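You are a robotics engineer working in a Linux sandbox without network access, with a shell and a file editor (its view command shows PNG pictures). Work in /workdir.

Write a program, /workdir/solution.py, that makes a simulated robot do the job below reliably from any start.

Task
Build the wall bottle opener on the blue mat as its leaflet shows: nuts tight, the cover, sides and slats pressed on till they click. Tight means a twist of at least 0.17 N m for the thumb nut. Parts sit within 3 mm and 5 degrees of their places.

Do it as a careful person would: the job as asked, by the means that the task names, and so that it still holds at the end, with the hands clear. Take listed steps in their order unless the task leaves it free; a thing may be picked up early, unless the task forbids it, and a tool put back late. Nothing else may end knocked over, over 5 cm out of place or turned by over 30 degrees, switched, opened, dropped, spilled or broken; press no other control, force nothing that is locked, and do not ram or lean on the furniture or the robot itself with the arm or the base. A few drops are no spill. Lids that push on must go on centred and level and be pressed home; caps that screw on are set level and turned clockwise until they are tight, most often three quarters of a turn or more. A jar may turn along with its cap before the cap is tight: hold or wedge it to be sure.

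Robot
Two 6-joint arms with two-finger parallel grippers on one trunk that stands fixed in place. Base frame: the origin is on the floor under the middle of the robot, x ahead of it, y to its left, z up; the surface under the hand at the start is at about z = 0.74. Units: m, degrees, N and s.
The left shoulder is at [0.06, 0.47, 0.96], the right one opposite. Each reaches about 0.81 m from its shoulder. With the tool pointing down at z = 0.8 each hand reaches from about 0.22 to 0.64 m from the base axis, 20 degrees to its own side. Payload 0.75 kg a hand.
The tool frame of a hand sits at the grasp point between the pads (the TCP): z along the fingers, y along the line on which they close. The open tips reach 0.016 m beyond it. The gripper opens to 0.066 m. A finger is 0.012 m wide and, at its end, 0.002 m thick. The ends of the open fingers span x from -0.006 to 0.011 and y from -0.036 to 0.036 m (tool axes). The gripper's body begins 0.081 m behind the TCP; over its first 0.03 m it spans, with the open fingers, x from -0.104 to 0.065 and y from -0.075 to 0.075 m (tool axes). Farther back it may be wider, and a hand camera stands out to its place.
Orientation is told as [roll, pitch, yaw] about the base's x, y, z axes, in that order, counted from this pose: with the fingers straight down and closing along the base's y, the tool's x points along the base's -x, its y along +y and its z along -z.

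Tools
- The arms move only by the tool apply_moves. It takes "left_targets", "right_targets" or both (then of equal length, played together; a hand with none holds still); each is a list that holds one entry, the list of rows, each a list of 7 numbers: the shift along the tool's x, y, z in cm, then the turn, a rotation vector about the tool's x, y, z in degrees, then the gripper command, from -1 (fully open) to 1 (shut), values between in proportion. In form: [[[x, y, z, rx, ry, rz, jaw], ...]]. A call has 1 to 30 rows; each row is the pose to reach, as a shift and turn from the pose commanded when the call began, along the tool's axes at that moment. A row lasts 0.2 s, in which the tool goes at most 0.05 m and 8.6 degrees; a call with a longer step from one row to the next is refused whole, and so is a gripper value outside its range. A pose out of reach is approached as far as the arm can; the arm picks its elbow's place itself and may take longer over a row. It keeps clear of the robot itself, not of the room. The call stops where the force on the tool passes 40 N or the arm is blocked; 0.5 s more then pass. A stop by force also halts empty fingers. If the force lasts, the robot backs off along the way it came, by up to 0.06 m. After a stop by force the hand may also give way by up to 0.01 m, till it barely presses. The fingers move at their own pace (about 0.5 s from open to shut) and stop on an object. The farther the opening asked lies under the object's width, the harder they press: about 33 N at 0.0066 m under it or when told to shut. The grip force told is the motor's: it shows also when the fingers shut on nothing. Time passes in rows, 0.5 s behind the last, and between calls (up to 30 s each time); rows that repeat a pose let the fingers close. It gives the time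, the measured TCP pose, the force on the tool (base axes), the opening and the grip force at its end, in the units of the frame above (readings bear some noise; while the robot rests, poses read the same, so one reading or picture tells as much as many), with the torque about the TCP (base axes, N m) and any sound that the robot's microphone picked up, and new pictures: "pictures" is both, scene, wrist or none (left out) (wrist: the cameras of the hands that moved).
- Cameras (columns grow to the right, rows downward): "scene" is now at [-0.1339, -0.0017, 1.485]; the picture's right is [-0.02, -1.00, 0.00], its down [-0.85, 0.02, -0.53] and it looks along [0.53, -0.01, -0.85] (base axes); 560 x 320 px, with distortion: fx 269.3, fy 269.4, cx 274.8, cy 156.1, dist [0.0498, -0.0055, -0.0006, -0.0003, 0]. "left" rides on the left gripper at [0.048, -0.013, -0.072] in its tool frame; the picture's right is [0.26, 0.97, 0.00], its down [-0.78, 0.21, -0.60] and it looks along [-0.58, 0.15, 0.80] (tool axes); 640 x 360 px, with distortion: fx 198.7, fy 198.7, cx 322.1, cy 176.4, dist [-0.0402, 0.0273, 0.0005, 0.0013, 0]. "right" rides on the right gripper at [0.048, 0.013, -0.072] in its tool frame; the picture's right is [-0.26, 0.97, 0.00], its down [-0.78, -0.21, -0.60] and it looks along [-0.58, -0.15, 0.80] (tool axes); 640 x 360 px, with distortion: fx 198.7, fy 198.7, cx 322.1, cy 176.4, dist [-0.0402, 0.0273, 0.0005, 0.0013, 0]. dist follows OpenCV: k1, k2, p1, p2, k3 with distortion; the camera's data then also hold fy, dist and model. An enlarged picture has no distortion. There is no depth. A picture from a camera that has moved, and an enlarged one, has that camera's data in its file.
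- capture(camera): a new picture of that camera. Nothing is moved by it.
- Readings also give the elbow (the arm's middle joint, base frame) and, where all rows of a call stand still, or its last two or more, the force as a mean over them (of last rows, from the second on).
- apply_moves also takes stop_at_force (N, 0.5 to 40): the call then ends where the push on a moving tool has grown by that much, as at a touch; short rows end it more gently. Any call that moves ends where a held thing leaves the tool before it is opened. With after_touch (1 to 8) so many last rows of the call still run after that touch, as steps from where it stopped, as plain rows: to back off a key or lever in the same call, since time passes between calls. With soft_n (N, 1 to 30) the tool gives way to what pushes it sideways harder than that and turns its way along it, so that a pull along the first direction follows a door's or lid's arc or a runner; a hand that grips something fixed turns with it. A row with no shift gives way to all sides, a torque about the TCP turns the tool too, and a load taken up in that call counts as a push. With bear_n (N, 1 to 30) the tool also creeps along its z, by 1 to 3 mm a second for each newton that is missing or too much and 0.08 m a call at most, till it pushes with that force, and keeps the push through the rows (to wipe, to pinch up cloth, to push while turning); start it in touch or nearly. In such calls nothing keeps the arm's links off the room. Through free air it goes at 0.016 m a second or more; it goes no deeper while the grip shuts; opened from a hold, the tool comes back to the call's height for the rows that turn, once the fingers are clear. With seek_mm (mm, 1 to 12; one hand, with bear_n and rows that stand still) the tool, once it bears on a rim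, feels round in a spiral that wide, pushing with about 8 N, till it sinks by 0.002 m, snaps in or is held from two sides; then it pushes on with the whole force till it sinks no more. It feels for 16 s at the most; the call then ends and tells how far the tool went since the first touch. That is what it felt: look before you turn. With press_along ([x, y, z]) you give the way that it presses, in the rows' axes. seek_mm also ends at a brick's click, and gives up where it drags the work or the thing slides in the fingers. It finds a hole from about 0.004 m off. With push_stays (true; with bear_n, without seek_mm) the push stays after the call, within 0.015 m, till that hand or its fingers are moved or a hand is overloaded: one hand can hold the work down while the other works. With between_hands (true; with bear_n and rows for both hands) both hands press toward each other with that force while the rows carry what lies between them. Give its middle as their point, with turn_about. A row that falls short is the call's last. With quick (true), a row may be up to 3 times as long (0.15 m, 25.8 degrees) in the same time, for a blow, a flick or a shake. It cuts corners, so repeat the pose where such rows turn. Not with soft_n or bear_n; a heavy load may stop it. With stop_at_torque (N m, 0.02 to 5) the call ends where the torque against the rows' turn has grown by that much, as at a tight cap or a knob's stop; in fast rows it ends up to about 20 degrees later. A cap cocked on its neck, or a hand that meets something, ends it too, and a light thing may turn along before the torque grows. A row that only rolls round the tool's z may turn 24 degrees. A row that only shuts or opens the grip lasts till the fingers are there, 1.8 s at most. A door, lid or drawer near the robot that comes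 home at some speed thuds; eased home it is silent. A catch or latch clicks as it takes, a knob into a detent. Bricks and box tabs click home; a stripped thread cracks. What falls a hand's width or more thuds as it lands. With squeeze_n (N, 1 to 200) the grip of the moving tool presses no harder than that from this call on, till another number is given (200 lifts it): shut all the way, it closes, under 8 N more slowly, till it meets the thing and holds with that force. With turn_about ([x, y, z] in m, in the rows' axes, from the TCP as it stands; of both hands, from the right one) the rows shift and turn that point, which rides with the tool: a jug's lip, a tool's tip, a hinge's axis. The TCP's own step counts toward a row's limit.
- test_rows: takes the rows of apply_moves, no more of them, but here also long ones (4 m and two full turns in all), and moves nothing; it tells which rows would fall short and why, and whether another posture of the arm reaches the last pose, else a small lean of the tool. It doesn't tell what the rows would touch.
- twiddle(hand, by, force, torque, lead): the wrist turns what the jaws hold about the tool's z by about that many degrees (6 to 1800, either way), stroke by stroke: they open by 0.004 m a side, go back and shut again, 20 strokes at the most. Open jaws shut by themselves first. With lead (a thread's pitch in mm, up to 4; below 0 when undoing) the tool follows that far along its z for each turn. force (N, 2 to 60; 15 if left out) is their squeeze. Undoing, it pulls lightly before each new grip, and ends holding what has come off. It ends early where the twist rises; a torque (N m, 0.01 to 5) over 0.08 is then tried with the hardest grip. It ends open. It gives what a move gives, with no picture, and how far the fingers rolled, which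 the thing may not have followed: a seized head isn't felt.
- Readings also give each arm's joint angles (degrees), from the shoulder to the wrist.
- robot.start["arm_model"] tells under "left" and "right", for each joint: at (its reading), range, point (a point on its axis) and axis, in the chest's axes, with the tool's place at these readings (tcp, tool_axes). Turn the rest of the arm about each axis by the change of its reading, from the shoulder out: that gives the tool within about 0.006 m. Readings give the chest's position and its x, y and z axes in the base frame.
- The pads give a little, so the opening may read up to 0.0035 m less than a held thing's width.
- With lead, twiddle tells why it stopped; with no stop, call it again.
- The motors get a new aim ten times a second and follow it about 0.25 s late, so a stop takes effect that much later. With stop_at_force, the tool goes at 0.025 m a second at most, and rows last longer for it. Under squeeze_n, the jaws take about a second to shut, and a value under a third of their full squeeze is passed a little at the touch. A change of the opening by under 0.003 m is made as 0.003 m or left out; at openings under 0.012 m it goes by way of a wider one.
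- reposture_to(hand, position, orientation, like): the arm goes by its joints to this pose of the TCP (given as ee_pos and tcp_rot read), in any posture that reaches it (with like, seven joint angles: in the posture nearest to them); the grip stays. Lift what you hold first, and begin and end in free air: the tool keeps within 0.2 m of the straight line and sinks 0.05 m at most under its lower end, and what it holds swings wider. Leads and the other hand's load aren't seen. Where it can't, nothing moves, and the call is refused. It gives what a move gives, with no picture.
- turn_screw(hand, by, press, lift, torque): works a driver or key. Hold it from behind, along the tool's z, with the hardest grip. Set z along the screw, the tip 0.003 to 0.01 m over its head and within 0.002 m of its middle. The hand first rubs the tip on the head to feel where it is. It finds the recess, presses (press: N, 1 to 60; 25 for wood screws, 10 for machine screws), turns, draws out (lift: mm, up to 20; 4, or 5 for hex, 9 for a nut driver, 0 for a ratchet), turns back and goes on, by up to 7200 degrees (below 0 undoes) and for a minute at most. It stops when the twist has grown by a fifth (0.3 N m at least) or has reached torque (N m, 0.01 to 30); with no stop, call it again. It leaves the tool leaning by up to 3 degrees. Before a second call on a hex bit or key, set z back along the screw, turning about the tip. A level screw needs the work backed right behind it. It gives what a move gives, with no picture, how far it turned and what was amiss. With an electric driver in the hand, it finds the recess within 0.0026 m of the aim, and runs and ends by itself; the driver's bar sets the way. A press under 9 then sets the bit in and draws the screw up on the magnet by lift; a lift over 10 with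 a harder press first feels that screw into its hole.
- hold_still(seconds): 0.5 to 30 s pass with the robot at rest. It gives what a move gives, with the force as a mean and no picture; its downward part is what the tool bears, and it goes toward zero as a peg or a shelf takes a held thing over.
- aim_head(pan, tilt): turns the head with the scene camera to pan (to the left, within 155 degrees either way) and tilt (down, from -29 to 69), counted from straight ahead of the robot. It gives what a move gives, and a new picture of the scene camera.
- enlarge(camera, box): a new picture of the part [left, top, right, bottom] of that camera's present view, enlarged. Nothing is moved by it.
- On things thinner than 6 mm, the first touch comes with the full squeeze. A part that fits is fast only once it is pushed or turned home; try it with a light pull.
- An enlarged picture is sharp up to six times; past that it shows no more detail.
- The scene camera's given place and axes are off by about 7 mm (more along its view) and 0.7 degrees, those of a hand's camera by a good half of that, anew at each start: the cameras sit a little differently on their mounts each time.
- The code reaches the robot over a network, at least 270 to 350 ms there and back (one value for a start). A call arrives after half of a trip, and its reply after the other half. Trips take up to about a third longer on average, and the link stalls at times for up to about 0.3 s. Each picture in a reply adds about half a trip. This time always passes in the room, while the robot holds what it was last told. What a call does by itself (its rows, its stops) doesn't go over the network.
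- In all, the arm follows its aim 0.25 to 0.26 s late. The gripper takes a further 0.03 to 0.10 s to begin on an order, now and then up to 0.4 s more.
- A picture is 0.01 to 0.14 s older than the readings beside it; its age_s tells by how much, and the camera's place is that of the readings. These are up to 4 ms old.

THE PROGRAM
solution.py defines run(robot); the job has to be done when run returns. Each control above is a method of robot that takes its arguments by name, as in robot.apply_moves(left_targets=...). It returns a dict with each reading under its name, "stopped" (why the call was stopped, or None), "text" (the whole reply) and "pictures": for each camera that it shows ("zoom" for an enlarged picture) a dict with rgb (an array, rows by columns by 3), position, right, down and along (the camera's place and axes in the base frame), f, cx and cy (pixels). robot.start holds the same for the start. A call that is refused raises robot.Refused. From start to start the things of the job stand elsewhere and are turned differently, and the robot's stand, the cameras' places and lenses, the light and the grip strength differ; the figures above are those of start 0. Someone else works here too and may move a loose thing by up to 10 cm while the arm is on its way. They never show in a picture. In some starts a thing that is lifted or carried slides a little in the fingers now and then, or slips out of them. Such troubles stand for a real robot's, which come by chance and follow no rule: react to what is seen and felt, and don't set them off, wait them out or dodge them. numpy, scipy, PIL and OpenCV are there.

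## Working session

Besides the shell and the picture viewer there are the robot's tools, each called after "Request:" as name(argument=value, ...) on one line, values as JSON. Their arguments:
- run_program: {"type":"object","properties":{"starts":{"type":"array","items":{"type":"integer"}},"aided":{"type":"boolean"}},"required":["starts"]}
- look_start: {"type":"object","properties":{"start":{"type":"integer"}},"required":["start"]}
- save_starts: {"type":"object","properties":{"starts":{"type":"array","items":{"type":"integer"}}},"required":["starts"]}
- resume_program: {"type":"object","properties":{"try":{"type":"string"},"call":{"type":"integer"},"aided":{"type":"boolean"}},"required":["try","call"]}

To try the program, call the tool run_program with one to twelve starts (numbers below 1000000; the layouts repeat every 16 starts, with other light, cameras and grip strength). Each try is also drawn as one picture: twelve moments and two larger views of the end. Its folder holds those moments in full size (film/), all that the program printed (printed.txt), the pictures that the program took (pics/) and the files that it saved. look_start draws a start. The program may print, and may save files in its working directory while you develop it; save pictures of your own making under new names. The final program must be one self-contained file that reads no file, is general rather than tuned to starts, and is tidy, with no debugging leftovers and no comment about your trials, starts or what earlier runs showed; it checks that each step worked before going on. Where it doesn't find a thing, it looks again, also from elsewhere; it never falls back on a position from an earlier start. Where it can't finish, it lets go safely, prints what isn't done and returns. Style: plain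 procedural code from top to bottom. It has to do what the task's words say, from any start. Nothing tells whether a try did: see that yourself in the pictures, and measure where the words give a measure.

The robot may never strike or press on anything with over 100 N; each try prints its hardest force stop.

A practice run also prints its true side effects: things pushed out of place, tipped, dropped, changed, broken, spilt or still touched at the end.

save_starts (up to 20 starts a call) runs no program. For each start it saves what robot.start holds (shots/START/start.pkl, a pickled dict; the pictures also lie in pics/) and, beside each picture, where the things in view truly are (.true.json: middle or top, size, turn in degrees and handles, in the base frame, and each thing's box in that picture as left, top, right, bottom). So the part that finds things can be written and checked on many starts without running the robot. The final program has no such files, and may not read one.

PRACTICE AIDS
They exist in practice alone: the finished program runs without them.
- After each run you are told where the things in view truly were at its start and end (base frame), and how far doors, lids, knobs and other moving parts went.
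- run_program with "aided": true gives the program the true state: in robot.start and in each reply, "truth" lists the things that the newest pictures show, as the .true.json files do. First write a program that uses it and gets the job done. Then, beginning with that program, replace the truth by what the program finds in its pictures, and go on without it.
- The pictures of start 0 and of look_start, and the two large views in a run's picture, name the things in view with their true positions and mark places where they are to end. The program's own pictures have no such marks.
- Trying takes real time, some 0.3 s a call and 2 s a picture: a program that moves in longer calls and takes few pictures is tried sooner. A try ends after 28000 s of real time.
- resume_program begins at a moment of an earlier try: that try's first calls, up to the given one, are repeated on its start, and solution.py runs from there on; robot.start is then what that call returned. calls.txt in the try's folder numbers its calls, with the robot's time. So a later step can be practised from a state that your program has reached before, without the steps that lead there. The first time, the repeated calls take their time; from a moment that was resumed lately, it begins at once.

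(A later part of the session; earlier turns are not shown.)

```bash
cd /workdir && ls -R runs/003_start10 && head -c 2500 runs/003_start10/printed.txt; cat runs/003_start10/calls.txt
```

```text
runs/003_start10:
calls.txt
film
film.png
pics
printed.txt
solution.py

runs/003_start10/film:
00_0s.png
01_0s.png
02_0s.png
03_1s.png
04_1s.png
05_1s.png
06_1s.png
07_1s.png
08_1s.png
09_6s.png
10_6s.png
11_6s.png

runs/003_start10/pics:
000_left.json
000_left.png
000_right.json
000_right.png
000_scene.json
000_scene.png
001_scene.json
001_scene.png
002_zoom.json
002_zoom.png
003_zoom.json
003_zoom.png
004_zoom.json
004_zoom.png
005_zoom.json
005_zoom.png
006_zoom.json
006_zoom.png
007_zoom.json
007_zoom.png
008_zoom.json
008_zoom.png
009_zoom.json
009_zoom.png
dict_keys(['stopped', 'text', 'clock', 'left_ee_pos', 'left_tcp_rot', 'left_wrist_force', 'left_moment', 'left_finger_gap', 'left_finger_force', 'left_joint angles', 'left_elbow', 'right_ee_pos', 'right_tcp_rot', 'right_wrist_force', 'right_moment', 'right_finger_gap', 'right_finger_force', 'right_joint angles', 'right_elbow', 'chest position', 'chest axes', 'head pan, tilt', 'truth', 'pictures'])
clock: 1.4
left_ee_pos: [0.4306, 0.2761, 0.981]
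left_tcp_rot: [0.5, 1.0, -0.2]
left_wrist_force: [2.6, -1.5, 1.2]
left_moment: [0.1, 0.09, 0.02]
left_finger_gap: 0.0659
left_finger_force: 0.1
left_joint angles: [27.6, 13.4, 0.0, 87.6, 0.0, 80.1, 27.4]
left_elbow: [0.1732, 0.4111, 1.2379]
right_ee_pos: [0.3225, -0.1438, 1.027]
right_tcp_rot: [-1.1, 0.9, 0.2]
right_wrist_force: [-3.7, -5.4, -3.0]
right_moment: [0.16, -0.01, 0.03]
right_finger_gap: 0.0659
right_finger_force: 0.0
right_joint angles: [51.2, 12.7, 0.0, 79.8, 0.0, 89.0, 50.9]
right_elbow: [0.1379, -0.3731, 1.24]
chest position: [0.0002, 0.0, 0.9602]
chest axes: [[1.0, 0.0, 0.0], [0.0, 1.0, 0.0], [0.0, 0.0, 1.0]]
head pan, tilt: [0.0, 42.1]
265.9262212746417 135.1053166607059
3.55 times; it has an f, cx and cy of its own
{'position': array([-1.1740e-01, -1.0000e-04,  1.5077e+00]), 'right': array([-6.e-04, -1.e+00,  0.e+00]), 'down': array([-6.703e-01,  4.000e-04, -7.421e-01]), 'along': array([ 7.421e-01, -4.000e-04, -6.703e-01]), 'f': 811.9, 'cx': 314.2, 'cy': 233.3, 'age_s': 0.037, 'rgb': (318, 560, 3)}
{'position': array([-1.1740e-01, -1.0000e-04,  1.5077e+00]), 'right': array([-6.e-04, -1.e+00,  0.e+00]), 'down': array([-6.703e-01,  4.000e-04, -7.421e-01]), 'along': array([ 7.421e-01, -4.000e-04, -6.703e-01]), 'f': 1659.6, 'cx': 531.3, 'cy': 441.3, 'age_s': 0.047, 'rgb': (318, 560, 3)}
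{'position': array([-1.1740e-01, -1.0000e-04,  1.5077e+00]), 'right': array([-6.e-04, -1.e+00,  0.e+00]), 'down': array([-6.703e-01,  4.000e-04, -7.421e-01]), 'along': array([ 7.421e-01, -4.000e-04, -6.703e-01]), 'f': 1653.6, 'cx': 530.3, 'cy': 181.4, 'age_s': 0.041, 'rgb': (318, 560, 3)}
{'position': array([-1.1740e-01, -1.0000e-04,  1.5077e+00]), 'right': array([-6.e-04, -1.e+00,  0.e+00]), 'down': array([-6.703e-01,  4.000e-04, -7.421e-01]), 'along': array([ 7.421e-01, -4.000e-04, -6.703e-01]), 'f': 1662.7, 'cx': 170.0, 'cy': 442.1, 'age_s': 0.055, 'rgb': (318, 560, 3)}
{'position': array([-1.1740e-01, -1.0000e-04,  1.5077e+00]), 'right': array([-6.e-04, -1.e+00,  0.e+00]), 'down': array([-6.703e-01,  4.000e-04, -7.41 1.4 s aim_head
2 1.9 s enlarge
3 2.5 s enlarge
4 3.2 s enlarge
5 3.7 s enlarge
6 4.3 s enlarge
7 4.9 s enlarge
8 5.5 s enlarge
9 6.1 s enlarge
```

View /workdir/runs/003_start10/film.png

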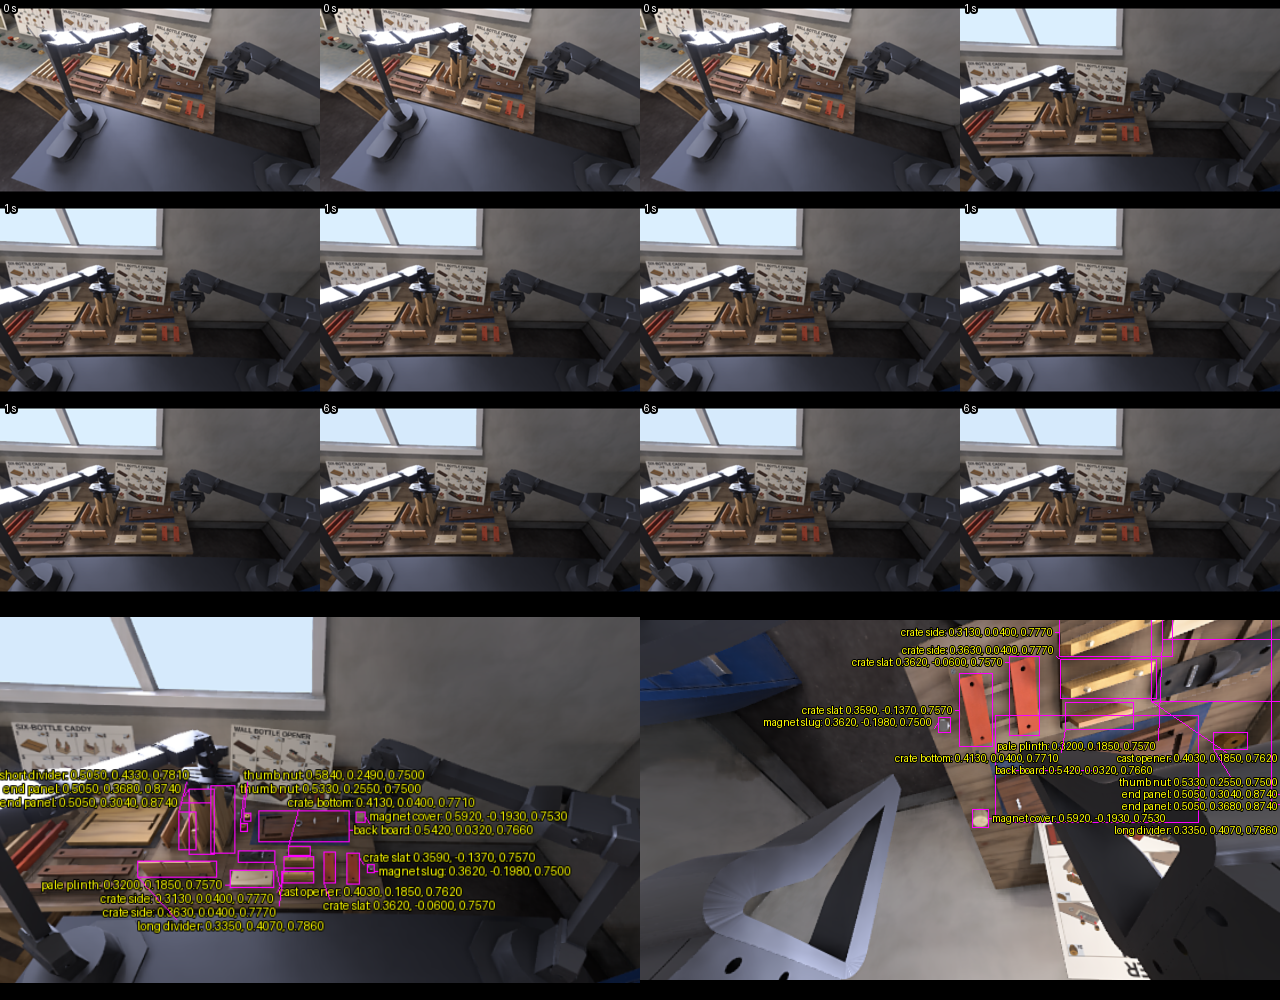

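```bash
cd /workdir && cat > mont.py <<'EOF'
import sys,cv2,numpy as np
def mont(files,out,cols=2,scale=1.0,gamma=1.0):
    ims=[]
    for f in files:
        im=cv2.imread(f) if isinstance(f,str) else f
        if scale!=1: im=cv2.resize(im,None,fx=scale,fy=scale,interpolation=cv2.INTER_CUBIC if scale>1 else cv2.INTER_AREA)
        if gamma!=1: im=(255*(im/255.)**gamma).astype(np.uint8)
        if isinstance(f,str): cv2.putText(im,f.split('/')[-1][:-4],(4,14),0,0.45,(0,255,0),1)
        ims.append(im)
    h=max(i.shape[0] for i in ims);w=max(i.shape[1] for i in ims)
    rows=(len(ims)+cols-1)//cols
    M=np.zeros((rows*h,cols*w,3),np.uint8)
    for k,i in enumerate(ims):
        M[k//cols*h:k//cols*h+i.shape[0],k%cols*w:k%cols*w+i.shape[1]]=i
    cv2.imwrite(out,M)
if __name__=='__main__':
    mont(sys.argv[5:],sys.argv[1],int(sys.argv[2]),float(sys.argv[3]),float(sys.argv[4]))
EOF
python3 mont.py v/a.png 2 1.5 0.7 runs/003_start10/pics/00[3-6]_zoom.png; python3 mont.py v/b.png 2 1.5 0.7 runs/003_start10/pics/00[2789]_zoom.png
```

```text
(no output)
```

View /workdir/v/a.png

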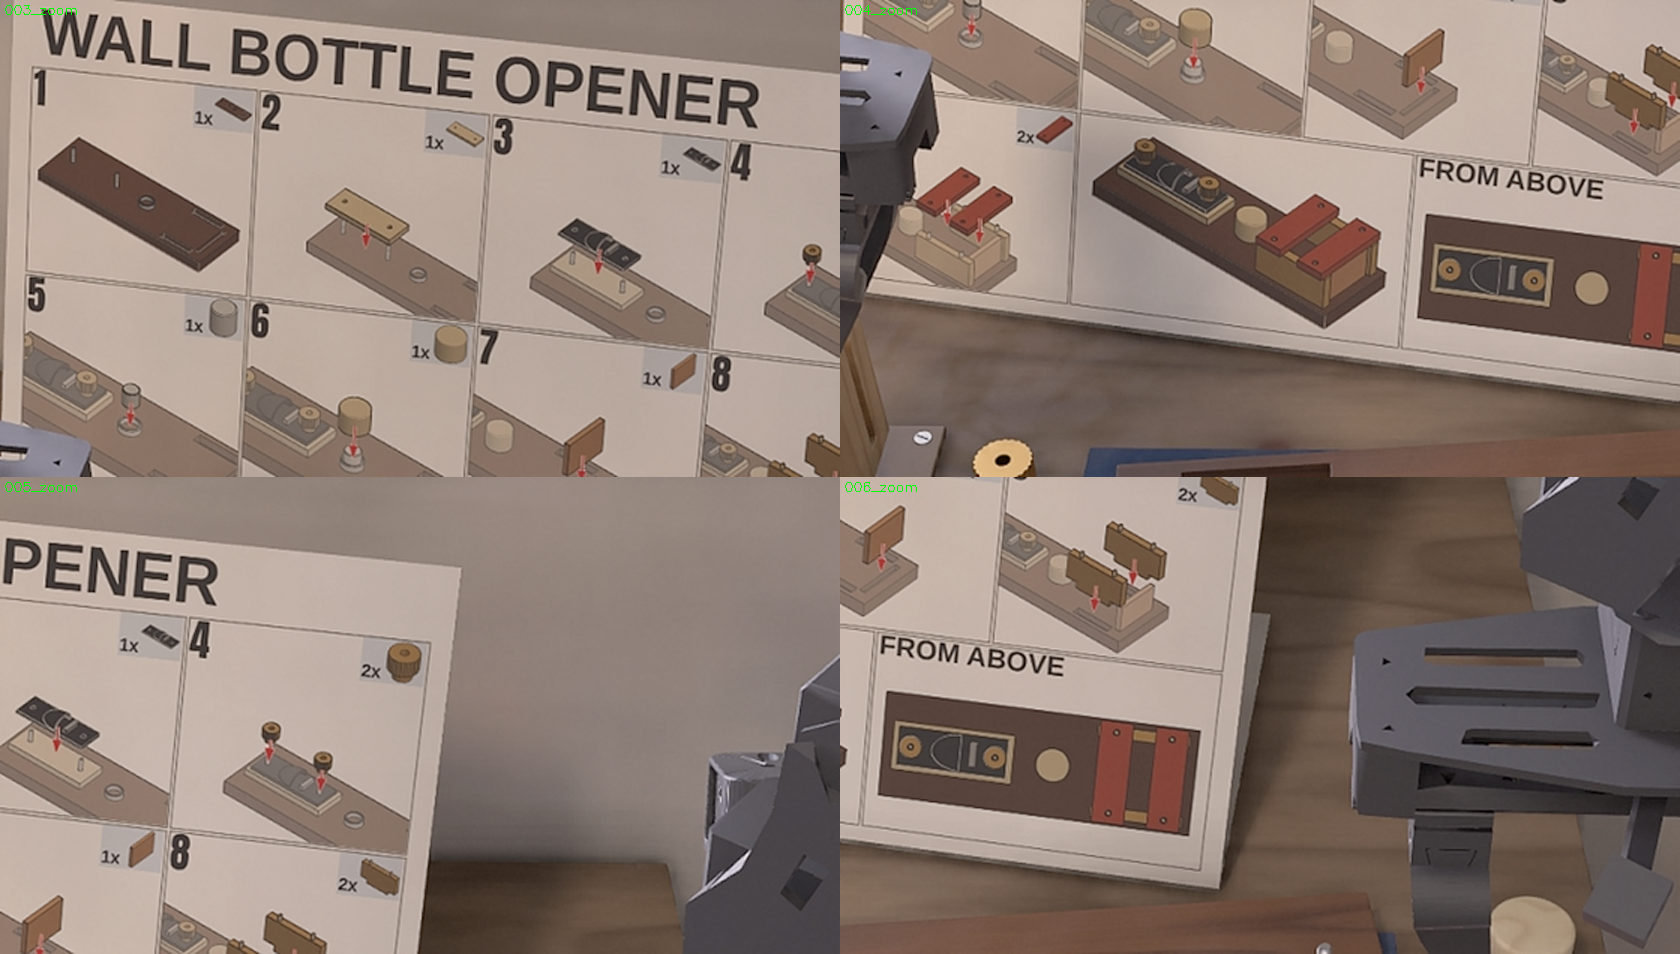

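View /workdir/v/b.png

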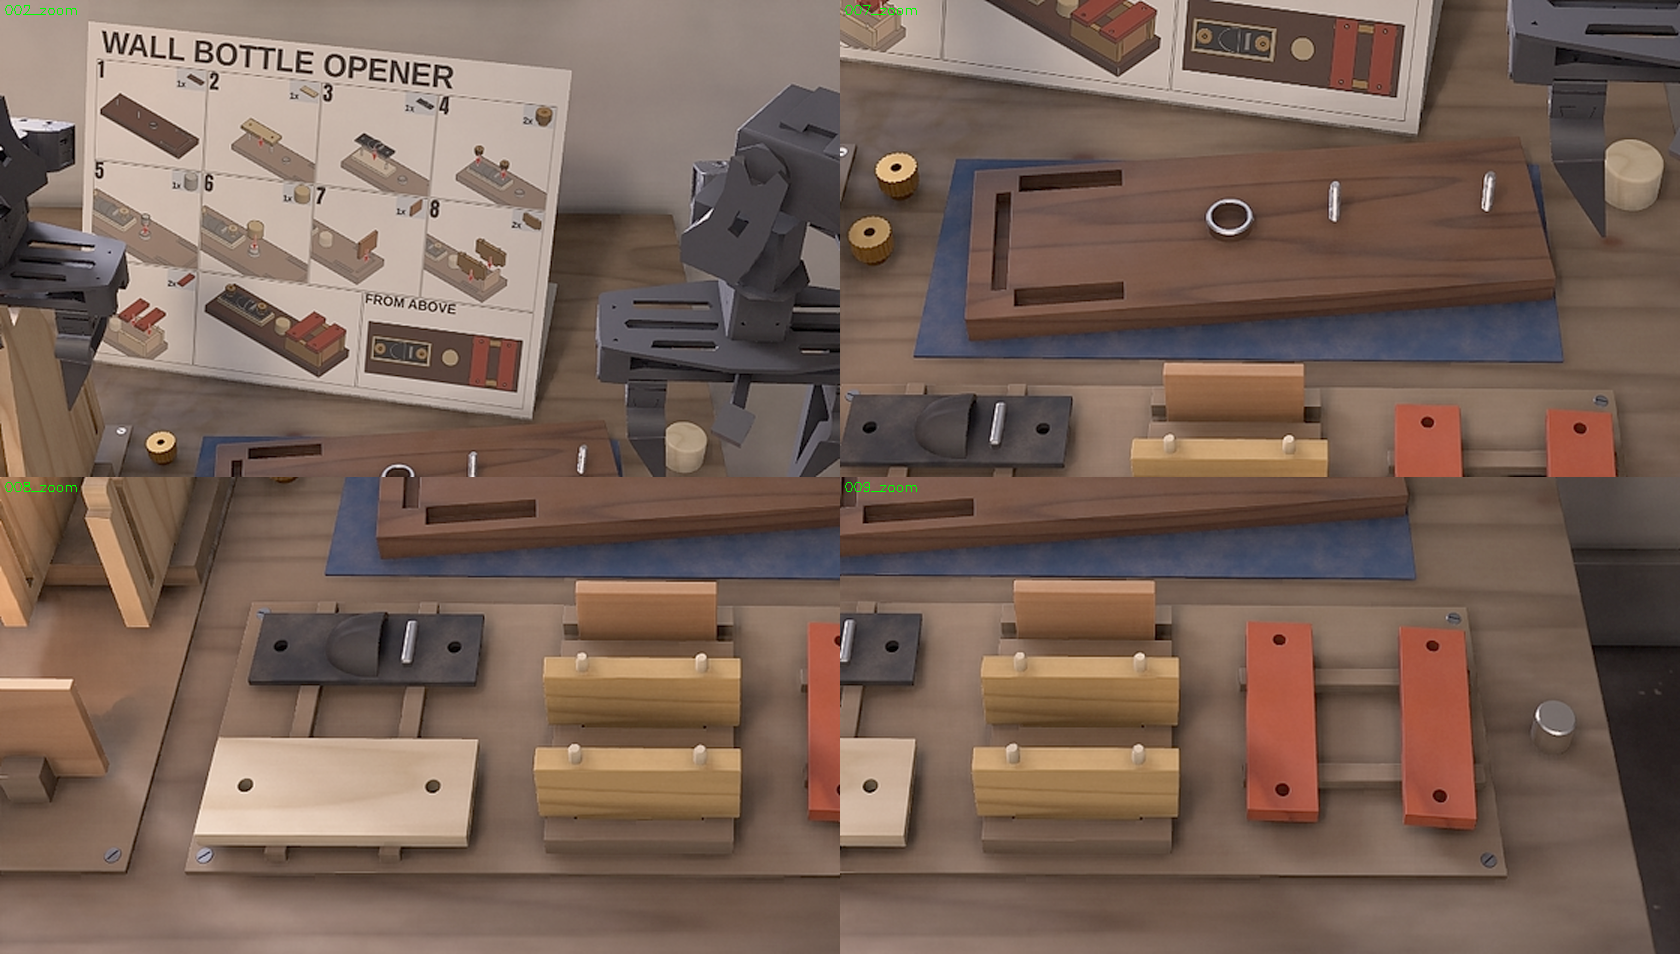

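```bash
cd /workdir && cat > solution.py <<'EOF'
import numpy as np, cv2, pickle, os, time, sys
from scipy.spatial.transform import Rotation as Rot
R0=np.diag([-1.,1.,-1.])
def rpy2R(a): return Rot.from_euler('xyz',a,degrees=True).as_matrix()@R0
def R2rpy(R): return Rot.from_matrix(R@R0).as_euler('xyz',degrees=True)
def run(robot):
    print(os.getcwd(), os.listdir('.'), os.cpu_count(), sys.version, cv2.__version__, np.__version__)
    t0=time.time()
    def show(tag,r,h='right'):
        print(tag, r['clock'], r[h+'_ee_pos'], r[h+'_tcp_rot'], r[h+'_wrist_force'], r[h+'_moment'], r[h+'_joint angles'], r['stopped'], round(time.time()-t0,1))
    show('start',robot.start)
    r=robot.reposture_to(hand='right',position=[0.40,-0.10,0.88],orientation=[0,0,0])
    print(r['text'])
    show('rep',r)
    r=robot.hold_still(seconds=1); show('hold',r)
    r=robot.hold_still(seconds=3); show('hold',r)
    def mv(d,rot=(0,0,0),n=1,**k):
        rows=[[d[0]*(i+1)/n,d[1]*(i+1)/n,d[2]*(i+1)/n,rot[0]*(i+1)/n,rot[1]*(i+1)/n,rot[2]*(i+1)/n,-1] for i in range(n)]
        r=robot.apply_moves(right_targets=[rows],**k); show(f'mv {d} {rot}',r); return r
    r=mv([0,0,0]); print(r['text'])
    for ax in range(3):
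        for s in (1,-1):
            for i in range(6):
                d=[0,0,0]; d[ax]=0.1*s
                mv(d)
    for ax in range(3):
        for s in (1,-1):
            for i in range(4):
                d=[0,0,0]; d[ax]=0.5*s
                mv([0,0,0],d)
    for ax in range(3):
        for s in (1,-1,-1,1):
            d=[0,0,0]; d[ax]=3*s
            mv(d,n=3)
    r=mv([0,0,0],pictures='both')
    r=robot.enlarge(camera='right',box=[160,90,480,270])
    r=robot.test_rows(right_targets=[[[-10,10,0,0,0,0,-1],[-20,10,0,0,0,0,-1]]]); print(r)
    show('end',robot.hold_still(seconds=0.5))
EOF
```

```text
(no output)
```

Request:
run_program(starts=[0])

```text
start 0: the program ran to its end; ended at 89 s after 80 calls; force stops 0; side effects: none; picture: runs/004_start0/film.png
truly, at the start (base frame, m): back board middle [0.535, 0.04, 0.766], turned -90.0 degrees; pale plinth middle [0.32, 0.185, 0.757], turned -90.0 degrees; cast opener middle [0.394, 0.184, 0.762], turned -89.0 degrees; crate bottom middle [0.413, 0.04, 0.771], turned -90.0 degrees; magnet slug middle [0.259, 0.128, 0.75], turned -24.0 degrees; thumb nut middle [0.631, 0.213, 0.75], turned -102.0 degrees; crate side middle [0.313, 0.04, 0.777], turned -90.0 degrees; crate slat middle [0.358, -0.044, 0.757], turned -86.0 degrees; thumb nut middle [0.525, 0.255, 0.75], turned -102.0 degrees; crate side middle [0.363, 0.04, 0.777], turned -90.0 degrees; crate slat middle [0.36, -0.14, 0.757], turned -90.0 degrees; magnet cover middle [0.601, -0.193, 0.753], turned 38.0 degrees; end panel middle [0.505, 0.305, 0.874], turned 0.0 degrees; end panel middle [0.505, 0.368, 0.874], turned 0.0 degrees; long divider middle [0.335, 0.408, 0.786], turned -90.0 degrees; short divider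 middle [0.505, 0.433, 0.781], turned 0.0 degrees
truly, at the end (base frame, m): back board middle [0.535, 0.04, 0.766], turned -90.0 degrees; pale plinth middle [0.32, 0.185, 0.757], turned -90.0 degrees; cast opener middle [0.394, 0.184, 0.762], turned -89.0 degrees; crate bottom middle [0.413, 0.04, 0.771], turned -90.0 degrees; magnet slug middle [0.259, 0.128, 0.75], turned -24.0 degrees; thumb nut middle [0.631, 0.213, 0.75], turned -102.0 degrees; crate side middle [0.313, 0.04, 0.777], turned -90.0 degrees; crate slat middle [0.358, -0.044, 0.757], turned -86.0 degrees; thumb nut middle [0.525, 0.255, 0.75], turned -102.0 degrees; crate side middle [0.363, 0.04, 0.777], turned -90.0 degrees; crate slat middle [0.36, -0.14, 0.757], turned -90.0 degrees; magnet cover middle [0.601, -0.193, 0.753], turned 38.0 degrees; end panel middle [0.505, 0.305, 0.874], turned 0.0 degrees; end panel middle [0.505, 0.368, 0.874], turned 0.0 degrees; long divider middle [0.335, 0.408, 0.786], turned -90.0 degrees; short divider middle [0.505, 0.433, 0.781], turned 0.0 degrees
2.6] [-0.12, 0.01, 0.15] [49.7, 32.2, 0.0, 81.0, 0.1, 68.9, 49.6] None 69.5
mv [-3, 0, 0] (0, 0, 0) 71.2 [0.3944, -0.1045, 0.8704] [-1.0, 1.0, -0.2] [-9.5, -9.1, -1.2] [0.06, -0.1, -0.09] [47.5, 34.5, 0.0, 75.7, 0.1, 71.2, 47.6] None 71.3
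mv [-3, 0, 0] (0, 0, 0) 72.6 [0.4245, -0.1026, 0.8692] [-1.0, 1.1, -0.1] [-10.2, -9.6, 0.1] [0.03, -0.12, -0.08] [45.2, 39.1, 0.0, 67.7, 0.1, 74.8, 45.2] None 72.6
mv [3, 0, 0] (0, 0, 0) 74.0 [0.4001, -0.105, 0.8614] [-1.5, 1.5, 0.0] [10.2, 10.9, -3.2] [-0.12, 0.04, 0.2] [47.0, 36.4, 0.0, 74.2, 0.1, 71.6, 46.9] None 74.0
mv [0, 3, 0] (0, 0, 0) 75.4 [0.3985, -0.077, 0.869] [-1.1, 1.0, 0.0] [-9.1, -12.6, -0.2] [0.07, -0.12, 0.13] [49.2, 39.3, 0.0, 67.2, 0.1, 74.9, 49.2] None 75.5
mv [0, -3, 0] (0, 0, 0) 76.8 [0.3965, -0.1009, 0.861] [-1.6, 1.5, -0.2] [10.0, 12.6, -2.1] [-0.16, 0.04, -0.13] [47.6, 36.4, 0.0, 74.1, 0.1, 71.6, 47.7] None 77.5
mv [0, -3, 0] (0, 0, 0) 78.2 [0.396, -0.1305, 0.8635] [-1.5, 1.5, -0.1] [9.2, 10.3, -2.5] [-0.13, 0.03, -0.09] [45.3, 32.1, 0.0, 81.4, 0.1, 68.7, 45.3] None 78.5
mv [0, 3, 0] (0, 0, 0) 79.5 [0.3985, -0.1066, 0.8697] [-1.0, 1.0, 0.0] [-8.7, -10.2, -0.9] [0.02, -0.12, 0.16] [47.0, 34.8, 0.0, 75.4, 0.1, 71.3, 46.9] None 80.0
mv [0, 0, 3] (0, 0, 0) 81.0 [0.4008, -0.1039, 0.8448] [-0.5, 0.6, -0.1] [2.7, 0.9, 4.1] [-0.15, 0.08, 0.11] [47.0, 36.9, 0.0, 76.6, 0.1, 67.3, 47.0] None 81.7
mv [0, 0, -3] (0, 0, 0) 82.3 [0.3967, -0.1079, 0.858] [-2.0, 2.0, -0.1] [-0.4, -1.2, -5.8] [0.05, -0.08, 0.12] [47.0, 36.1, 0.0, 75.3, 0.1, 71.4, 47.0] None 83.0
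mv [0, 0, -3] (0, 0, 0) 83.7 [0.3976, -0.1068, 0.8878] [-2.1, 2.0, -0.1] [1.2, -0.2, -5.8] [0.03, -0.08, 0.08] [47.1, 34.4, 0.0, 72.4, 0.1, 76.2, 47.0] None 84.0
mv [0, 0, 3] (0, 0, 0) 85.1 [0.4012, -0.103, 0.8754] [-0.5, 0.5, -0.1] [1.8, 1.0, 3.7] [-0.12, 0.04, 0.09] [47.1, 34.8, 0.0, 74.2, 0.1, 71.8, 47.0] None 85.4
mv [0, 0, 0] (0, 0, 0) 86.1 [0.4011, -0.1031, 0.8745] [-0.5, 0.6, -0.1] [1.8, 1.0, 3.5] [-0.1, 0.08, 0.1] [47.1, 34.8, 0.0, 74.3, 0.1, 71.7, 47.1] None 87.3
{'stopped': None, 'text': 'right hand would fall short: row 1, 2 (row 1: the arm is stretched; short by 0.051 m and 0.0 degrees; no clear posture reaches the last pose from here)', 'right hand would fall short': 'row 1, 2 (row 1: the arm is stretched; short by 0.051 m and 0.0 degrees; no clear posture reaches the last pose from here)', 'pictures': {}}
end 88.5 [0.4008, -0.1032, 0.874] [-0.5, 0.6, -0.1] [1.7, -0.3, 3.7] [-0.12, 0.09, 0.1] [47.1, 34.8, 0.0, 74.4, 0.1, 71.7, 47.1] None 90.3
```

```bash
cd /workdir && cat runs/004_start0/printed.txt | cut -c1-220 | grep -v '^left_' | head -105
```

```text
/workdir/runs/004_start0 ['.link', 'solution.py', 'printed.txt', 'pics'] 2 3.13.15 (main, Aug  5 2026, 12:25:43) [GCC 15.3.0] 4.12.0 2.3.5
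start 0.0 [0.2732, -0.0954, 1.0641] [-1.1, 0.6, 0.3] [-0.4, -0.3, -0.4] [0.07, -0.01, -0.02] [60.3, 15.3, 0.0, 68.9, 0.0, 97.1, 60.0] None 0.0
clock: 1.4
right_ee_pos: [0.3986, -0.1014, 0.876]
right_tcp_rot: [-0.5, 0.4, -0.1]
right_wrist_force: [1.0, 1.6, 2.7]
right_moment: [-0.09, 0.05, -0.11]
right_finger_gap: 0.0661
right_finger_force: 0.0
right_joint angles: [47.4, 34.6, 0.0, 74.4, 0.0, 71.7, 47.5]
right_elbow: [0.2081, -0.3079, 1.1729]
chest position: [-0.0001, 0.0, 0.9599]
chest axes: [[1.0, 0.0, 0.0], [0.0, 1.0, 0.0], [0.0, 0.0, 1.0]]
head pan, tilt: [-1.3, 58.0]
rep 1.4 [0.3986, -0.1014, 0.876] [-0.5, 0.4, -0.1] [1.0, 1.6, 2.7] [-0.09, 0.05, -0.11] [47.4, 34.6, 0.0, 74.4, 0.0, 71.7, 47.5] None 1.4
hold 3.2 [0.3987, -0.1013, 0.8752] [-0.5, 0.4, 0.0] [0.7, 0.2, 3.3] [-0.1, 0.05, -0.12] [47.4, 34.6, 0.0, 74.5, 0.0, 71.5, 47.4] None 3.1
hold 7.0 [0.3984, -0.1016, 0.8743] [-0.6, 0.5, 0.0] [-0.8, -0.5, 2.3] [-0.01, 0.12, -0.02] [47.4, 34.7, 0.0, 74.6, 0.0, 71.5, 47.4] None 5.8
mv [0, 0, 0] (0, 0, 0) 8.0 [0.3984, -0.1016, 0.8742] [-0.6, 0.5, 0.0] [-1.7, -2.5, 2.3] [0.09, 0.02, 0.01] [47.4, 34.7, 0.0, 74.6, 0.0, 71.5, 47.4] None 7.3
clock: 8.0
right_ee_pos: [0.3984, -0.1016, 0.8742]
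right_tcp_rot: [-0.6, 0.5, 0.0]
right_wrist_force: [-1.7, -2.5, 2.3]
right_mean force: [-1.31, -1.92, 2.35]
right_moment: [0.09, 0.02, 0.01]
right_finger_gap: 0.0661
right_finger_force: 0.0
right_joint angles: [47.4, 34.7, 0.0, 74.6, 0.0, 71.5, 47.4]
right_elbow: [0.209, -0.3081, 1.1731]
right joints allow a turn about the tool's z of: [120.0, -220.0]
chest position: [-0.0001, 0.0, 0.9599]
chest axes: [[1.0, 0.0, 0.0], [0.0, 1.0, 0.0], [0.0, 0.0, 1.0]]
head pan, tilt: [-1.3, 58.0]
mv [0.1, 0, 0] (0, 0, 0) 9.0 [0.3978, -0.1021, 0.8728] [-0.7, 0.6, 0.0] [4.7, 3.3, 2.6] [-0.07, 0.12, -0.01] [47.4, 34.7, 0.0, 74.8, 0.0, 71.4, 47.4] None 8.4
mv [0.1, 0, 0] (0, 0, 0) 10.0 [0.3977, -0.1023, 0.8725] [-0.7, 0.6, 0.0] [3.3, 3.9, 2.4] [-0.08, 0.14, -0.01] [47.4, 34.7, 0.0, 74.9, 0.0, 71.4, 47.4] None 9.4
mv [0.1, 0, 0] (0, 0, 0) 10.9 [0.3971, -0.1031, 0.8711] [-0.8, 0.7, 0.0] [4.8, 3.6, 1.2] [-0.06, 0.11, 0.04] [47.4, 34.7, 0.0, 75.1, 0.0, 71.2, 47.4] None 10.5
mv [0.1, 0, 0] (0, 0, 0) 11.9 [0.3969, -0.1032, 0.8709] [-0.8, 0.7, 0.0] [4.3, 4.5, 1.1] [-0.03, 0.1, 0.1] [47.4, 34.7, 0.0, 75.2, 0.0, 71.2, 47.4] None 11.4
mv [0.1, 0, 0] (0, 0, 0) 12.9 [0.3955, -0.1045, 0.8689] [-1.1, 0.9, -0.1] [7.6, 5.6, 1.5] [-0.08, 0.08, 0.12] [47.5, 34.7, 0.0, 75.7, 0.0, 71.1, 47.5] None 12.2
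mv [0.1, 0, 0] (0, 0, 0) 13.9 [0.3942, -0.1046, 0.8675] [-1.2, 1.0, -0.1] [7.0, 7.3, 0.3] [-0.08, 0.13, 0.13] [47.6, 34.7, 0.0, 75.9, 0.0, 71.0, 47.6] None 13.6
mv [-0.1, 0, 0] (0, 0, 0) 14.9 [0.3941, -0.1045, 0.8675] [-1.2, 1.0, -0.1] [5.9, 6.4, 0.2] [-0.06, 0.15, 0.05] [47.6, 34.7, 0.0, 75.9, 0.0, 70.9, 47.7] None 14.4
mv [-0.1, 0, 0] (0, 0, 0) 15.9 [0.3941, -0.1045, 0.8675] [-1.2, 1.0, -0.1] [-0.9, -1.9, -0.9] [0.09, -0.03, 0.04] [47.6, 34.7, 0.0, 75.9, 0.0, 70.9, 47.7] None 15.6
mv [-0.1, 0, 0] (0, 0, 0) 16.9 [0.3939, -0.1046, 0.8675] [-1.2, 1.0, -0.1] [-3.9, -5.2, -2.2] [0.14, -0.07, 0.03] [47.6, 34.7, 0.0, 75.9, 0.0, 71.0, 47.7] None 16.7
mv [-0.1, 0, 0] (0, 0, 0) 17.9 [0.3938, -0.1046, 0.8677] [-1.3, 1.1, -0.1] [-6.3, -6.9, -1.5] [0.16, -0.09, -0.02] [47.6, 34.7, 0.0, 75.9, 0.0, 71.1, 47.7] None 17.7
mv [-0.1, 0, 0] (0, 0, 0) 18.9 [0.3944, -0.1039, 0.8688] [-1.1, 0.9, -0.1] [-8.5, -8.7, -0.9] [0.11, -0.08, -0.05] [47.6, 34.7, 0.0, 75.7, 0.0, 71.1, 47.7] None 18.4
mv [-0.1, 0, 0] (0, 0, 0) 19.9 [0.3945, -0.1038, 0.8692] [-1.2, 0.9, -0.1] [-7.9, -8.3, -0.8] [0.12, -0.06, -0.05] [47.6, 34.7, 0.0, 75.6, 0.0, 71.3, 47.7] None 19.8
mv [0, 0.1, 0] (0, 0, 0) 20.9 [0.3956, -0.1024, 0.8712] [-1.0, 0.8, -0.1] [-9.6, -9.0, 0.7] [0.09, -0.05, -0.02] [47.6, 34.8, 0.0, 75.0, -0.1, 71.5, 47.7] None 20.7
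mv [0, 0.1, 0] (0, 0, 0) 21.9 [0.3961, -0.1019, 0.8711] [-1.0, 0.8, -0.1] [-8.2, -10.6, -0.4] [0.1, -0.02, -0.04] [47.6, 34.9, 0.0, 74.8, -0.1, 71.6, 47.7] None 21.6
mv [0, 0.1, 0] (0, 0, 0) 22.9 [0.397, -0.1014, 0.871] [-1.0, 0.8, -0.1] [-9.2, -10.2, -0.4] [0.13, -0.07, 0.01] [47.6, 35.2, 0.0, 74.4, -0.1, 71.8, 47.7] None 22.7
mv [0, 0.1, 0] (0, 0, 0) 23.9 [0.3974, -0.101, 0.8707] [-1.0, 0.8, -0.1] [-9.3, -10.9, -0.6] [0.12, -0.04, 0.09] [47.6, 35.3, 0.0, 74.2, -0.1, 71.9, 47.7] None 23.7
mv [0, 0.1, 0] (0, 0, 0) 24.9 [0.3977, -0.1003, 0.8702] [-1.0, 0.8, -0.1] [-9.1, -10.2, -0.6] [0.12, -0.01, 0.13] [47.6, 35.5, 0.0, 73.9, -0.1, 71.9, 47.7] None 24.4
mv [0, 0.1, 0] (0, 0, 0) 25.9 [0.3982, -0.0996, 0.8701] [-1.0, 0.8, -0.1] [-9.0, -10.5, -0.1] [0.11, -0.05, 0.1] [47.6, 35.6, 0.0, 73.7, -0.1, 72.0, 47.7] None 25.8
mv [0, -0.1, 0] (0, 0, 0) 26.9 [0.3983, -0.0994, 0.8701] [-1.0, 0.8, -0.1] [-8.3, -9.2, 0.3] [0.11, -0.02, 0.12] [47.6, 35.7, 0.0, 73.7, -0.1, 72.0, 47.7] None 26.8
mv [0, -0.1, 0] (0, 0, 0) 27.9 [0.3983, -0.0993, 0.8701] [-1.0, 0.8, -0.1] [-1.6, -2.1, 0.5] [-0.02, 0.0, 0.05] [47.6, 35.7, 0.0, 73.7, -0.1, 72.0, 47.7] None 27.9
mv [0, -0.1, 0] (0, 0, 0) 28.9 [0.3982, -0.0993, 0.8701] [-1.0, 0.8, -0.1] [1.9, 3.0, 0.8] [-0.08, 0.12, 0.01] [47.6, 35.7, 0.0, 73.7, -0.1, 72.0, 47.7] None 29.1
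mv [0, -0.1, 0] (0, 0, 0) 29.9 [0.3982, -0.0993, 0.8697] [-1.0, 0.8, -0.1] [4.9, 6.1, 0.8] [-0.09, 0.11, -0.02] [47.6, 35.7, 0.0, 73.8, -0.1, 71.9, 47.7] None 30.1
mv [0, -0.1, 0] (0, 0, 0) 30.9 [0.3975, -0.1001, 0.8681] [-1.1, 0.9, -0.1] [6.0, 5.4, 1.3] [-0.09, 0.1, -0.06] [47.6, 35.7, 0.0, 74.1, -0.1, 71.7, 47.7] None 30.8
mv [0, -0.1, 0] (0, 0, 0) 31.9 [0.3972, -0.1007, 0.8671] [-1.2, 1.0, -0.1] [6.3, 8.3, 0.2] [-0.12, 0.14, -0.12] [47.6, 35.6, 0.0, 74.3, -0.1, 71.6, 47.7] None 32.0
mv [0, 0, 0.1] (0, 0, 0) 32.9 [0.3965, -0.1016, 0.8654] [-1.3, 1.0, -0.1] [6.7, 8.2, -0.1] [-0.08, 0.08, -0.11] [47.6, 35.6, 0.0, 74.7, -0.1, 71.3, 47.7] None 32.7
mv [0, 0, 0.1] (0, 0, 0) 33.9 [0.3965, -0.1018, 0.8653] [-1.3, 1.0, -0.1] [4.8, 5.8, -0.5] [-0.1, 0.1, -0.06] [47.6, 35.6, 0.0, 74.7, -0.1, 71.3, 47.7] None 33.3
mv [0, 0, 0.1] (0, 0, 0) 34.8 [0.3968, -0.1015, 0.8652] [-1.2, 0.9, -0.1] [5.2, 7.2, 0.4] [-0.09, 0.12, -0.11] [47.6, 35.6, 0.0, 74.7, -0.1, 71.2, 47.7] None 34.4
mv [0, 0, 0.1] (0, 0, 0) 35.8 [0.397, -0.1014, 0.8652] [-1.1, 0.9, -0.1] [3.4, 4.9, 1.1] [-0.09, 0.14, -0.09] [47.6, 35.6, 0.0, 74.8, -0.1, 71.1, 47.7] None 35.6
mv [0, 0, 0.1] (0, 0, 0) 36.8 [0.3968, -0.1012, 0.8649] [-1.1, 0.8, -0.1] [2.7, 2.9, 1.6] [-0.1, 0.14, -0.13] [47.6, 35.6, 0.0, 74.8, -0.1, 71.0, 47.7] None 36.7
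mv [0, 0, 0.1] (0, 0, 0) 37.8 [0.3971, -0.1011, 0.8644] [-1.0, 0.7, -0.1] [4.3, 5.0, 2.0] [-0.06, 0.12, -0.13] [47.6, 35.6, 0.0, 74.9, -0.1, 70.7, 47.7] None 38.2
mv [0, 0, -0.1] (0, 0, 0) 38.8 [0.3971, -0.1014, 0.8641] [-1.0, 0.8, -0.1] [4.7, 6.8, 1.3] [-0.04, 0.09, -0.1] [47.6, 35.6, 0.0, 75.0, -0.1, 70.7, 47.7] None 38.9
mv [0, 0, -0.1] (0, 0, 0) 39.8 [0.3968, -0.1018, 0.864] [-1.1, 0.9, -0.1] [0.6, 1.8, -0.7] [0.11, -0.08, -0.09] [47.6, 35.6, 0.0, 75.0, -0.1, 70.8, 47.7] None 39.5
mv [0, 0, -0.1] (0, 0, 0) 40.8 [0.3964, -0.1023, 0.864] [-1.2, 1.0, -0.1] [1.7, 2.0, -0.3] [0.11, -0.04, -0.11] [47.6, 35.6, 0.0, 75.0, -0.1, 71.0, 47.7] None 40.4
mv [0, 0, -0.1] (0, 0, 0) 41.8 [0.3963, -0.1025, 0.864] [-1.3, 1.0, -0.1] [2.9, 3.3, -1.2] [0.09, -0.08, -0.1] [47.6, 35.6, 0.0, 75.0, -0.1, 71.0, 47.7] None 41.4
mv [0, 0, -0.1] (0, 0, 0) 42.8 [0.3957, -0.103, 0.8641] [-1.4, 1.1, -0.1] [0.0, 0.3, -2.7] [0.1, -0.08, -0.09] [47.6, 35.6, 0.0, 75.0, -0.1, 71.2, 47.7] None 42.5
mv [0, 0, -0.1] (0, 0, 0) 43.8 [0.3957, -0.103, 0.8642] [-1.4, 1.1, -0.1] [-0.7, -0.6, -1.3] [0.11, -0.08, -0.01] [47.6, 35.6, 0.0, 75.0, -0.1, 71.3, 47.7] None 44.0
mv [0, 0, 0] [0.5, 0, 0] 44.8 [0.395, -0.1042, 0.8656] [-1.8, 1.5, -0.1] [-5.6, -6.5, -2.6] [0.15, 0.01, -0.05] [47.6, 35.6, 0.0, 74.8, -0.1, 72.0, 47.7] None 44.9
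mv [0, 0, 0] [0.5, 0, 0] 45.8 [0.396, -0.1053, 0.8663] [-2.2, 1.3, 0.0] [-6.4, -7.7, -1.7] [0.12, 0.0, 0.08] [47.6, 35.6, 0.0, 74.6, -0.5, 72.3, 47.6] None 45.8
mv [0, 0, 0] [0.5, 0, 0] 46.8 [0.3969, -0.1054, 0.8685] [-2.4, 1.2, 0.0] [-4.0, -5.6, -0.5] [-0.03, 0.15, 0.09] [47.6, 35.6, 0.0, 74.1, -0.8, 72.9, 47.7] None 46.8
mv [0, 0, 0] [0.5, 0, 0] 47.8 [0.3987, -0.1055, 0.8708] [-3.0, 1.1, -0.1] [-8.2, -11.5, -0.2] [0.15, -0.04, 0.15] [47.6, 35.9, 0.0, 73.1, -1.2, 74.0, 47.9] None 47.6
mv [0, 0, 0] [-0.5, 0, 0] 48.8 [0.3993, -0.1041, 0.8708] [-2.6, 0.9, -0.1] [-0.2, -1.9, 1.8] [-0.16, 0.02, 0.08] [47.6, 35.9, 0.0, 73.1, -1.1, 73.6, 47.9] None 48.5
mv [0, 0, 0] [-0.5, 0, 0] 49.8 [0.3992, -0.1031, 0.8692] [-2.3, 0.8, -0.1] [5.4, 7.3, 0.1] [-0.16, 0.03, 0.04] [47.6, 35.9, 0.0, 73.4, -0.9, 73.0, 47.9] None 49.9
mv [0, 0, 0] [-0.5, 0, 0] 50.8 [0.3991, -0.1027, 0.8679] [-2.0, 0.8, -0.2] [7.4, 7.8, 0.3] [-0.15, 0.02, 0.03] [47.6, 35.9, 0.0, 73.6, -0.8, 72.5, 47.9] None 51.0
mv [0, 0, 0] [-0.5, 0, 0] 51.8 [0.3972, -0.1022, 0.8643] [-1.6, 1.0, -0.3] [9.0, 10.2, -1.9] [-0.13, 0.03, -0.07] [47.6, 35.9, 0.0, 74.4, -0.3, 71.6, 47.9] None 51.9
mv [0, 0, 0] [0, 0.5, 0] 52.8 [0.3946, -0.1026, 0.8643] [-1.7, 1.8, 0.2] [-2.0, -1.3, -2.7] [0.03, -0.14, -0.06] [47.6, 35.9, 0.0, 74.4, 0.2, 72.2, 47.3] None 53.0
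mv [0, 0, 0] [0, 0.5, 0] 53.9 [0.3937, -0.1032, 0.865] [-1.7, 2.3, 0.1] [-4.4, -4.0, -0.8] [-0.05, -0.04, -0.06] [47.5, 35.9, 0.0, 74.3, 0.6, 72.7, 47.1] None 54.3
mv [0, 0, 0] [0, 0.5, 0] 54.9 [0.3946, -0.1026, 0.8676] [-1.5, 2.5, 0.0] [-7.9, -7.3, -1.7] [0.05, -0.17, -0.09] [47.4, 35.9, 0.0, 73.7, 0.9, 73.2, 47.0] None 56.0
mv [0, 0, 0] [0, 0.5, 0] 55.9 [0.3947, -0.1025, 0.8689] [-1.2, 2.9, 0.1] [-9.0, -7.6, -1.3] [0.03, -0.12, -0.13] [47.2, 35.9, 0.0, 73.5, 1.4, 73.5, 46.5] None 56.6
mv [0, 0, 0] [0, -0.5, 0] 57.0 [0.3963, -0.1013, 0.8691] [-0.9, 2.5, 0.2] [-1.5, -1.4, -0.1] [0.15, -0.02, -0.1] [47.1, 35.9, 0.0, 73.5, 1.3, 73.0, 46.5] None 57.3
mv [0, 0, 0] [0, -0.5, 0] 58.0 [0.397, -0.1025, 0.8689] [-1.2, 2.3, 0.3] [-1.4, -1.0, 0.3] [-0.04, 0.15, 0.01] [47.1, 35.9, 0.0, 73.5, 1.0, 73.1, 46.5] None 58.2
mv [0, 0, 0] [0, -0.5, 0] 59.3 [0.3988, -0.102, 0.8672] [-0.9, 1.6, 0.0] [6.1, 5.1, 0.4] [0.14, 0.02, 0.03] [47.1, 35.9, 0.0, 73.8, 0.6, 72.1, 46.9] None 59.4
mv [0, 0, 0] [0, -0.5, 0] 60.3 [0.3993, -0.1031, 0.8669] [-1.3, 1.4, 0.1] [8.0, 7.5, 0.4] [-0.04, 0.16, 0.12] [47.1, 35.9, 0.0, 73.9, 0.2, 72.1, 46.9] None 61.0
mv [0, 0, 0] [0, 0, 0.5] 61.3 [0.3995, -0.1035, 0.8642] [-1.2, 1.2, -0.4] [9.0, 9.0, -0.5] [-0.03, 0.16, 0.09] [47.1, 35.9, 0.0, 74.5, 0.2, 71.4, 47.4] None 62.0
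mv [0, 0, 0] [0, 0, 0.5] 62.4 [0.398, -0.1053, 0.8643] [-1.7, 1.6, -0.9] [0.2, 2.1, -2.6] [-0.03, 0.15, 0.04] [47.2, 35.9, 0.0, 74.5, 0.1, 72.0, 48.0] None 62.8
mv [0, 0, 0] [0, 0, 0.5] 63.4 [0.3988, -0.1048, 0.8645] [-1.5, 1.3, -1.3] [6.8, 5.7, -1.6] [-0.05, 0.16, 0.07] [47.2, 35.9, 0.0, 74.5, 0.0, 71.7, 48.4] None 63.4
mv [0, 0, 0] [0, 0, 0.5] 64.4 [0.399, -0.1048, 0.8646] [-1.5, 1.2, -1.7] [7.4, 7.2, -1.5] [-0.02, 0.19, 0.12] [47.2, 35.8, 0.0, 74.5, 0.0, 71.6, 48.9] None 64.0
mv [0, 0, 0] [0, 0, -0.5] 65.4 [0.3989, -0.1047, 0.8647] [-1.5, 1.2, -1.7] [6.9, 6.5, -1.2] [-0.04, 0.14, 0.07] [47.2, 35.8, 0.0, 74.5, 0.0, 71.6, 48.9] None 65.1
mv [0, 0, 0] [0, 0, -0.5] 66.4 [0.3985, -0.1046, 0.8648] [-1.5, 1.3, -1.6] [1.6, 0.9, -1.8] [0.03, -0.15, -0.1] [47.2, 35.8, 0.0, 74.5, 0.1, 71.7, 48.7] None 66.2
mv [0, 0, 0] [0, 0, -0.5] 67.4 [0.3988, -0.1046, 0.8641] [-1.4, 1.2, -1.1] [9.2, 10.2, -1.0] [-0.07, 0.14, -0.18] [47.2, 35.8, 0.0, 74.7, 0.0, 71.4, 48.3] None 67.2
mv [0, 0, 0] [0, 0, -0.5] 68.4 [0.3982, -0.1046, 0.8639] [-1.5, 1.4, -0.5] [0.3, 1.6, -1.8] [0.03, -0.14, -0.07] [47.2, 35.8, 0.0, 74.7, 0.1, 71.6, 47.7] None 68.2
mv [3, 0, 0] (0, 0, 0) 69.8 [0.3697, -0.1052, 0.8641] [-1.6, 1.4, -0.1] [9.5, 8.4, -2.6] [-0.12, 0.01, 0.15] [49.7, 32.2, 0.0, 81.0, 0.1, 68.9, 49.6] None 69.5
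mv [-3, 0, 0] (0, 0, 0) 71.2 [0.3944, -0.1045, 0.8704] [-1.0, 1.0, -0.2] [-9.5, -9.1, -1.2] [0.06, -0.1, -0.09] [47.5, 34.5, 0.0, 75.7, 0.1, 71.2, 47.6] None 71.3
mv [-3, 0, 0] (0, 0, 0) 72.6 [0.4245, -0.1026, 0.8692] [-1.0, 1.1, -0.1] [-10.2, -9.6, 0.1] [0.03, -0.12, -0.08] [45.2, 39.1, 0.0, 67.7, 0.1, 74.8, 45.2] None 72.6
mv [3, 0, 0] (0, 0, 0) 74.0 [0.4001, -0.105, 0.8614] [-1.5, 1.5, 0.0] [10.2, 10.9, -3.2] [-0.12, 0.04, 0.2] [47.0, 36.4, 0.0, 74.2, 0.1, 71.6, 46.9] None 74.0
mv [0, 3, 0] (0, 0, 0) 75.4 [0.3985, -0.077, 0.869] [-1.1, 1.0, 0.0] [-9.1, -12.6, -0.2] [0.07, -0.12, 0.13] [49.2, 39.3, 0.0, 67.2, 0.1, 74.9, 49.2] None 75.5
mv [0, -3, 0] (0, 0, 0) 76.8 [0.3965, -0.1009, 0.861] [-1.6, 1.5, -0.2] [10.0, 12.6, -2.1] [-0.16, 0.04, -0.13] [47.6, 36.4, 0.0, 74.1, 0.1, 71.6, 47.7] None 77.5
mv [0, -3, 0] (0, 0, 0) 78.2 [0.396, -0.1305, 0.8635] [-1.5, 1.5, -0.1] [9.2, 10.3, -2.5] [-0.13, 0.03, -0.09] [45.3, 32.1, 0.0, 81.4, 0.1, 68.7, 45.3] None 78.5
mv [0, 3, 0] (0, 0, 0) 79.5 [0.3985, -0.1066, 0.8697] [-1.0, 1.0, 0.0] [-8.7, -10.2, -0.9] [0.02, -0.12, 0.16] [47.0, 34.8, 0.0, 75.4, 0.1, 71.3, 46.9] None 80.0
mv [0, 0, 3] (0, 0, 0) 81.0 [0.4008, -0.1039, 0.8448] [-0.5, 0.6, -0.1] [2.7, 0.9, 4.1] [-0.15, 0.08, 0.11] [47.0, 36.9, 0.0, 76.6, 0.1, 67.3, 47.0] None 81.7
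mv [0, 0, -3] (0, 0, 0) 82.3 [0.3967, -0.1079, 0.858] [-2.0, 2.0, -0.1] [-0.4, -1.2, -5.8] [0.05, -0.08, 0.12] [47.0, 36.1, 0.0, 75.3, 0.1, 71.4, 47.0] None 83.0
mv [0, 0, -3] (0, 0, 0) 83.7 [0.3976, -0.1068, 0.8878] [-2.1, 2.0, -0.1] [1.2, -0.2, -5.8] [0.03, -0.08, 0.08] [47.1, 34.4, 0.0, 72.4, 0.1, 76.2, 47.0] None 84.0
mv [0, 0, 3] (0, 0, 0) 85.1 [0.4012, -0.103, 0.8754] [-0.5, 0.5, -0.1] [1.8, 1.0, 3.7] [-0.12, 0.04, 0.09] [47.1, 34.8, 0.0, 74.2, 0.1, 71.8, 47.0] None 85.4
mv [0, 0, 0] (0, 0, 0) 86.1 [0.4011, -0.1031, 0.8745] [-0.5, 0.6, -0.1] [1.8, 1.0, 3.5] [-0.1, 0.08, 0.1] [47.1, 34.8, 0.0, 74.3, 0.1, 71.7, 47.1] None 87.3
```

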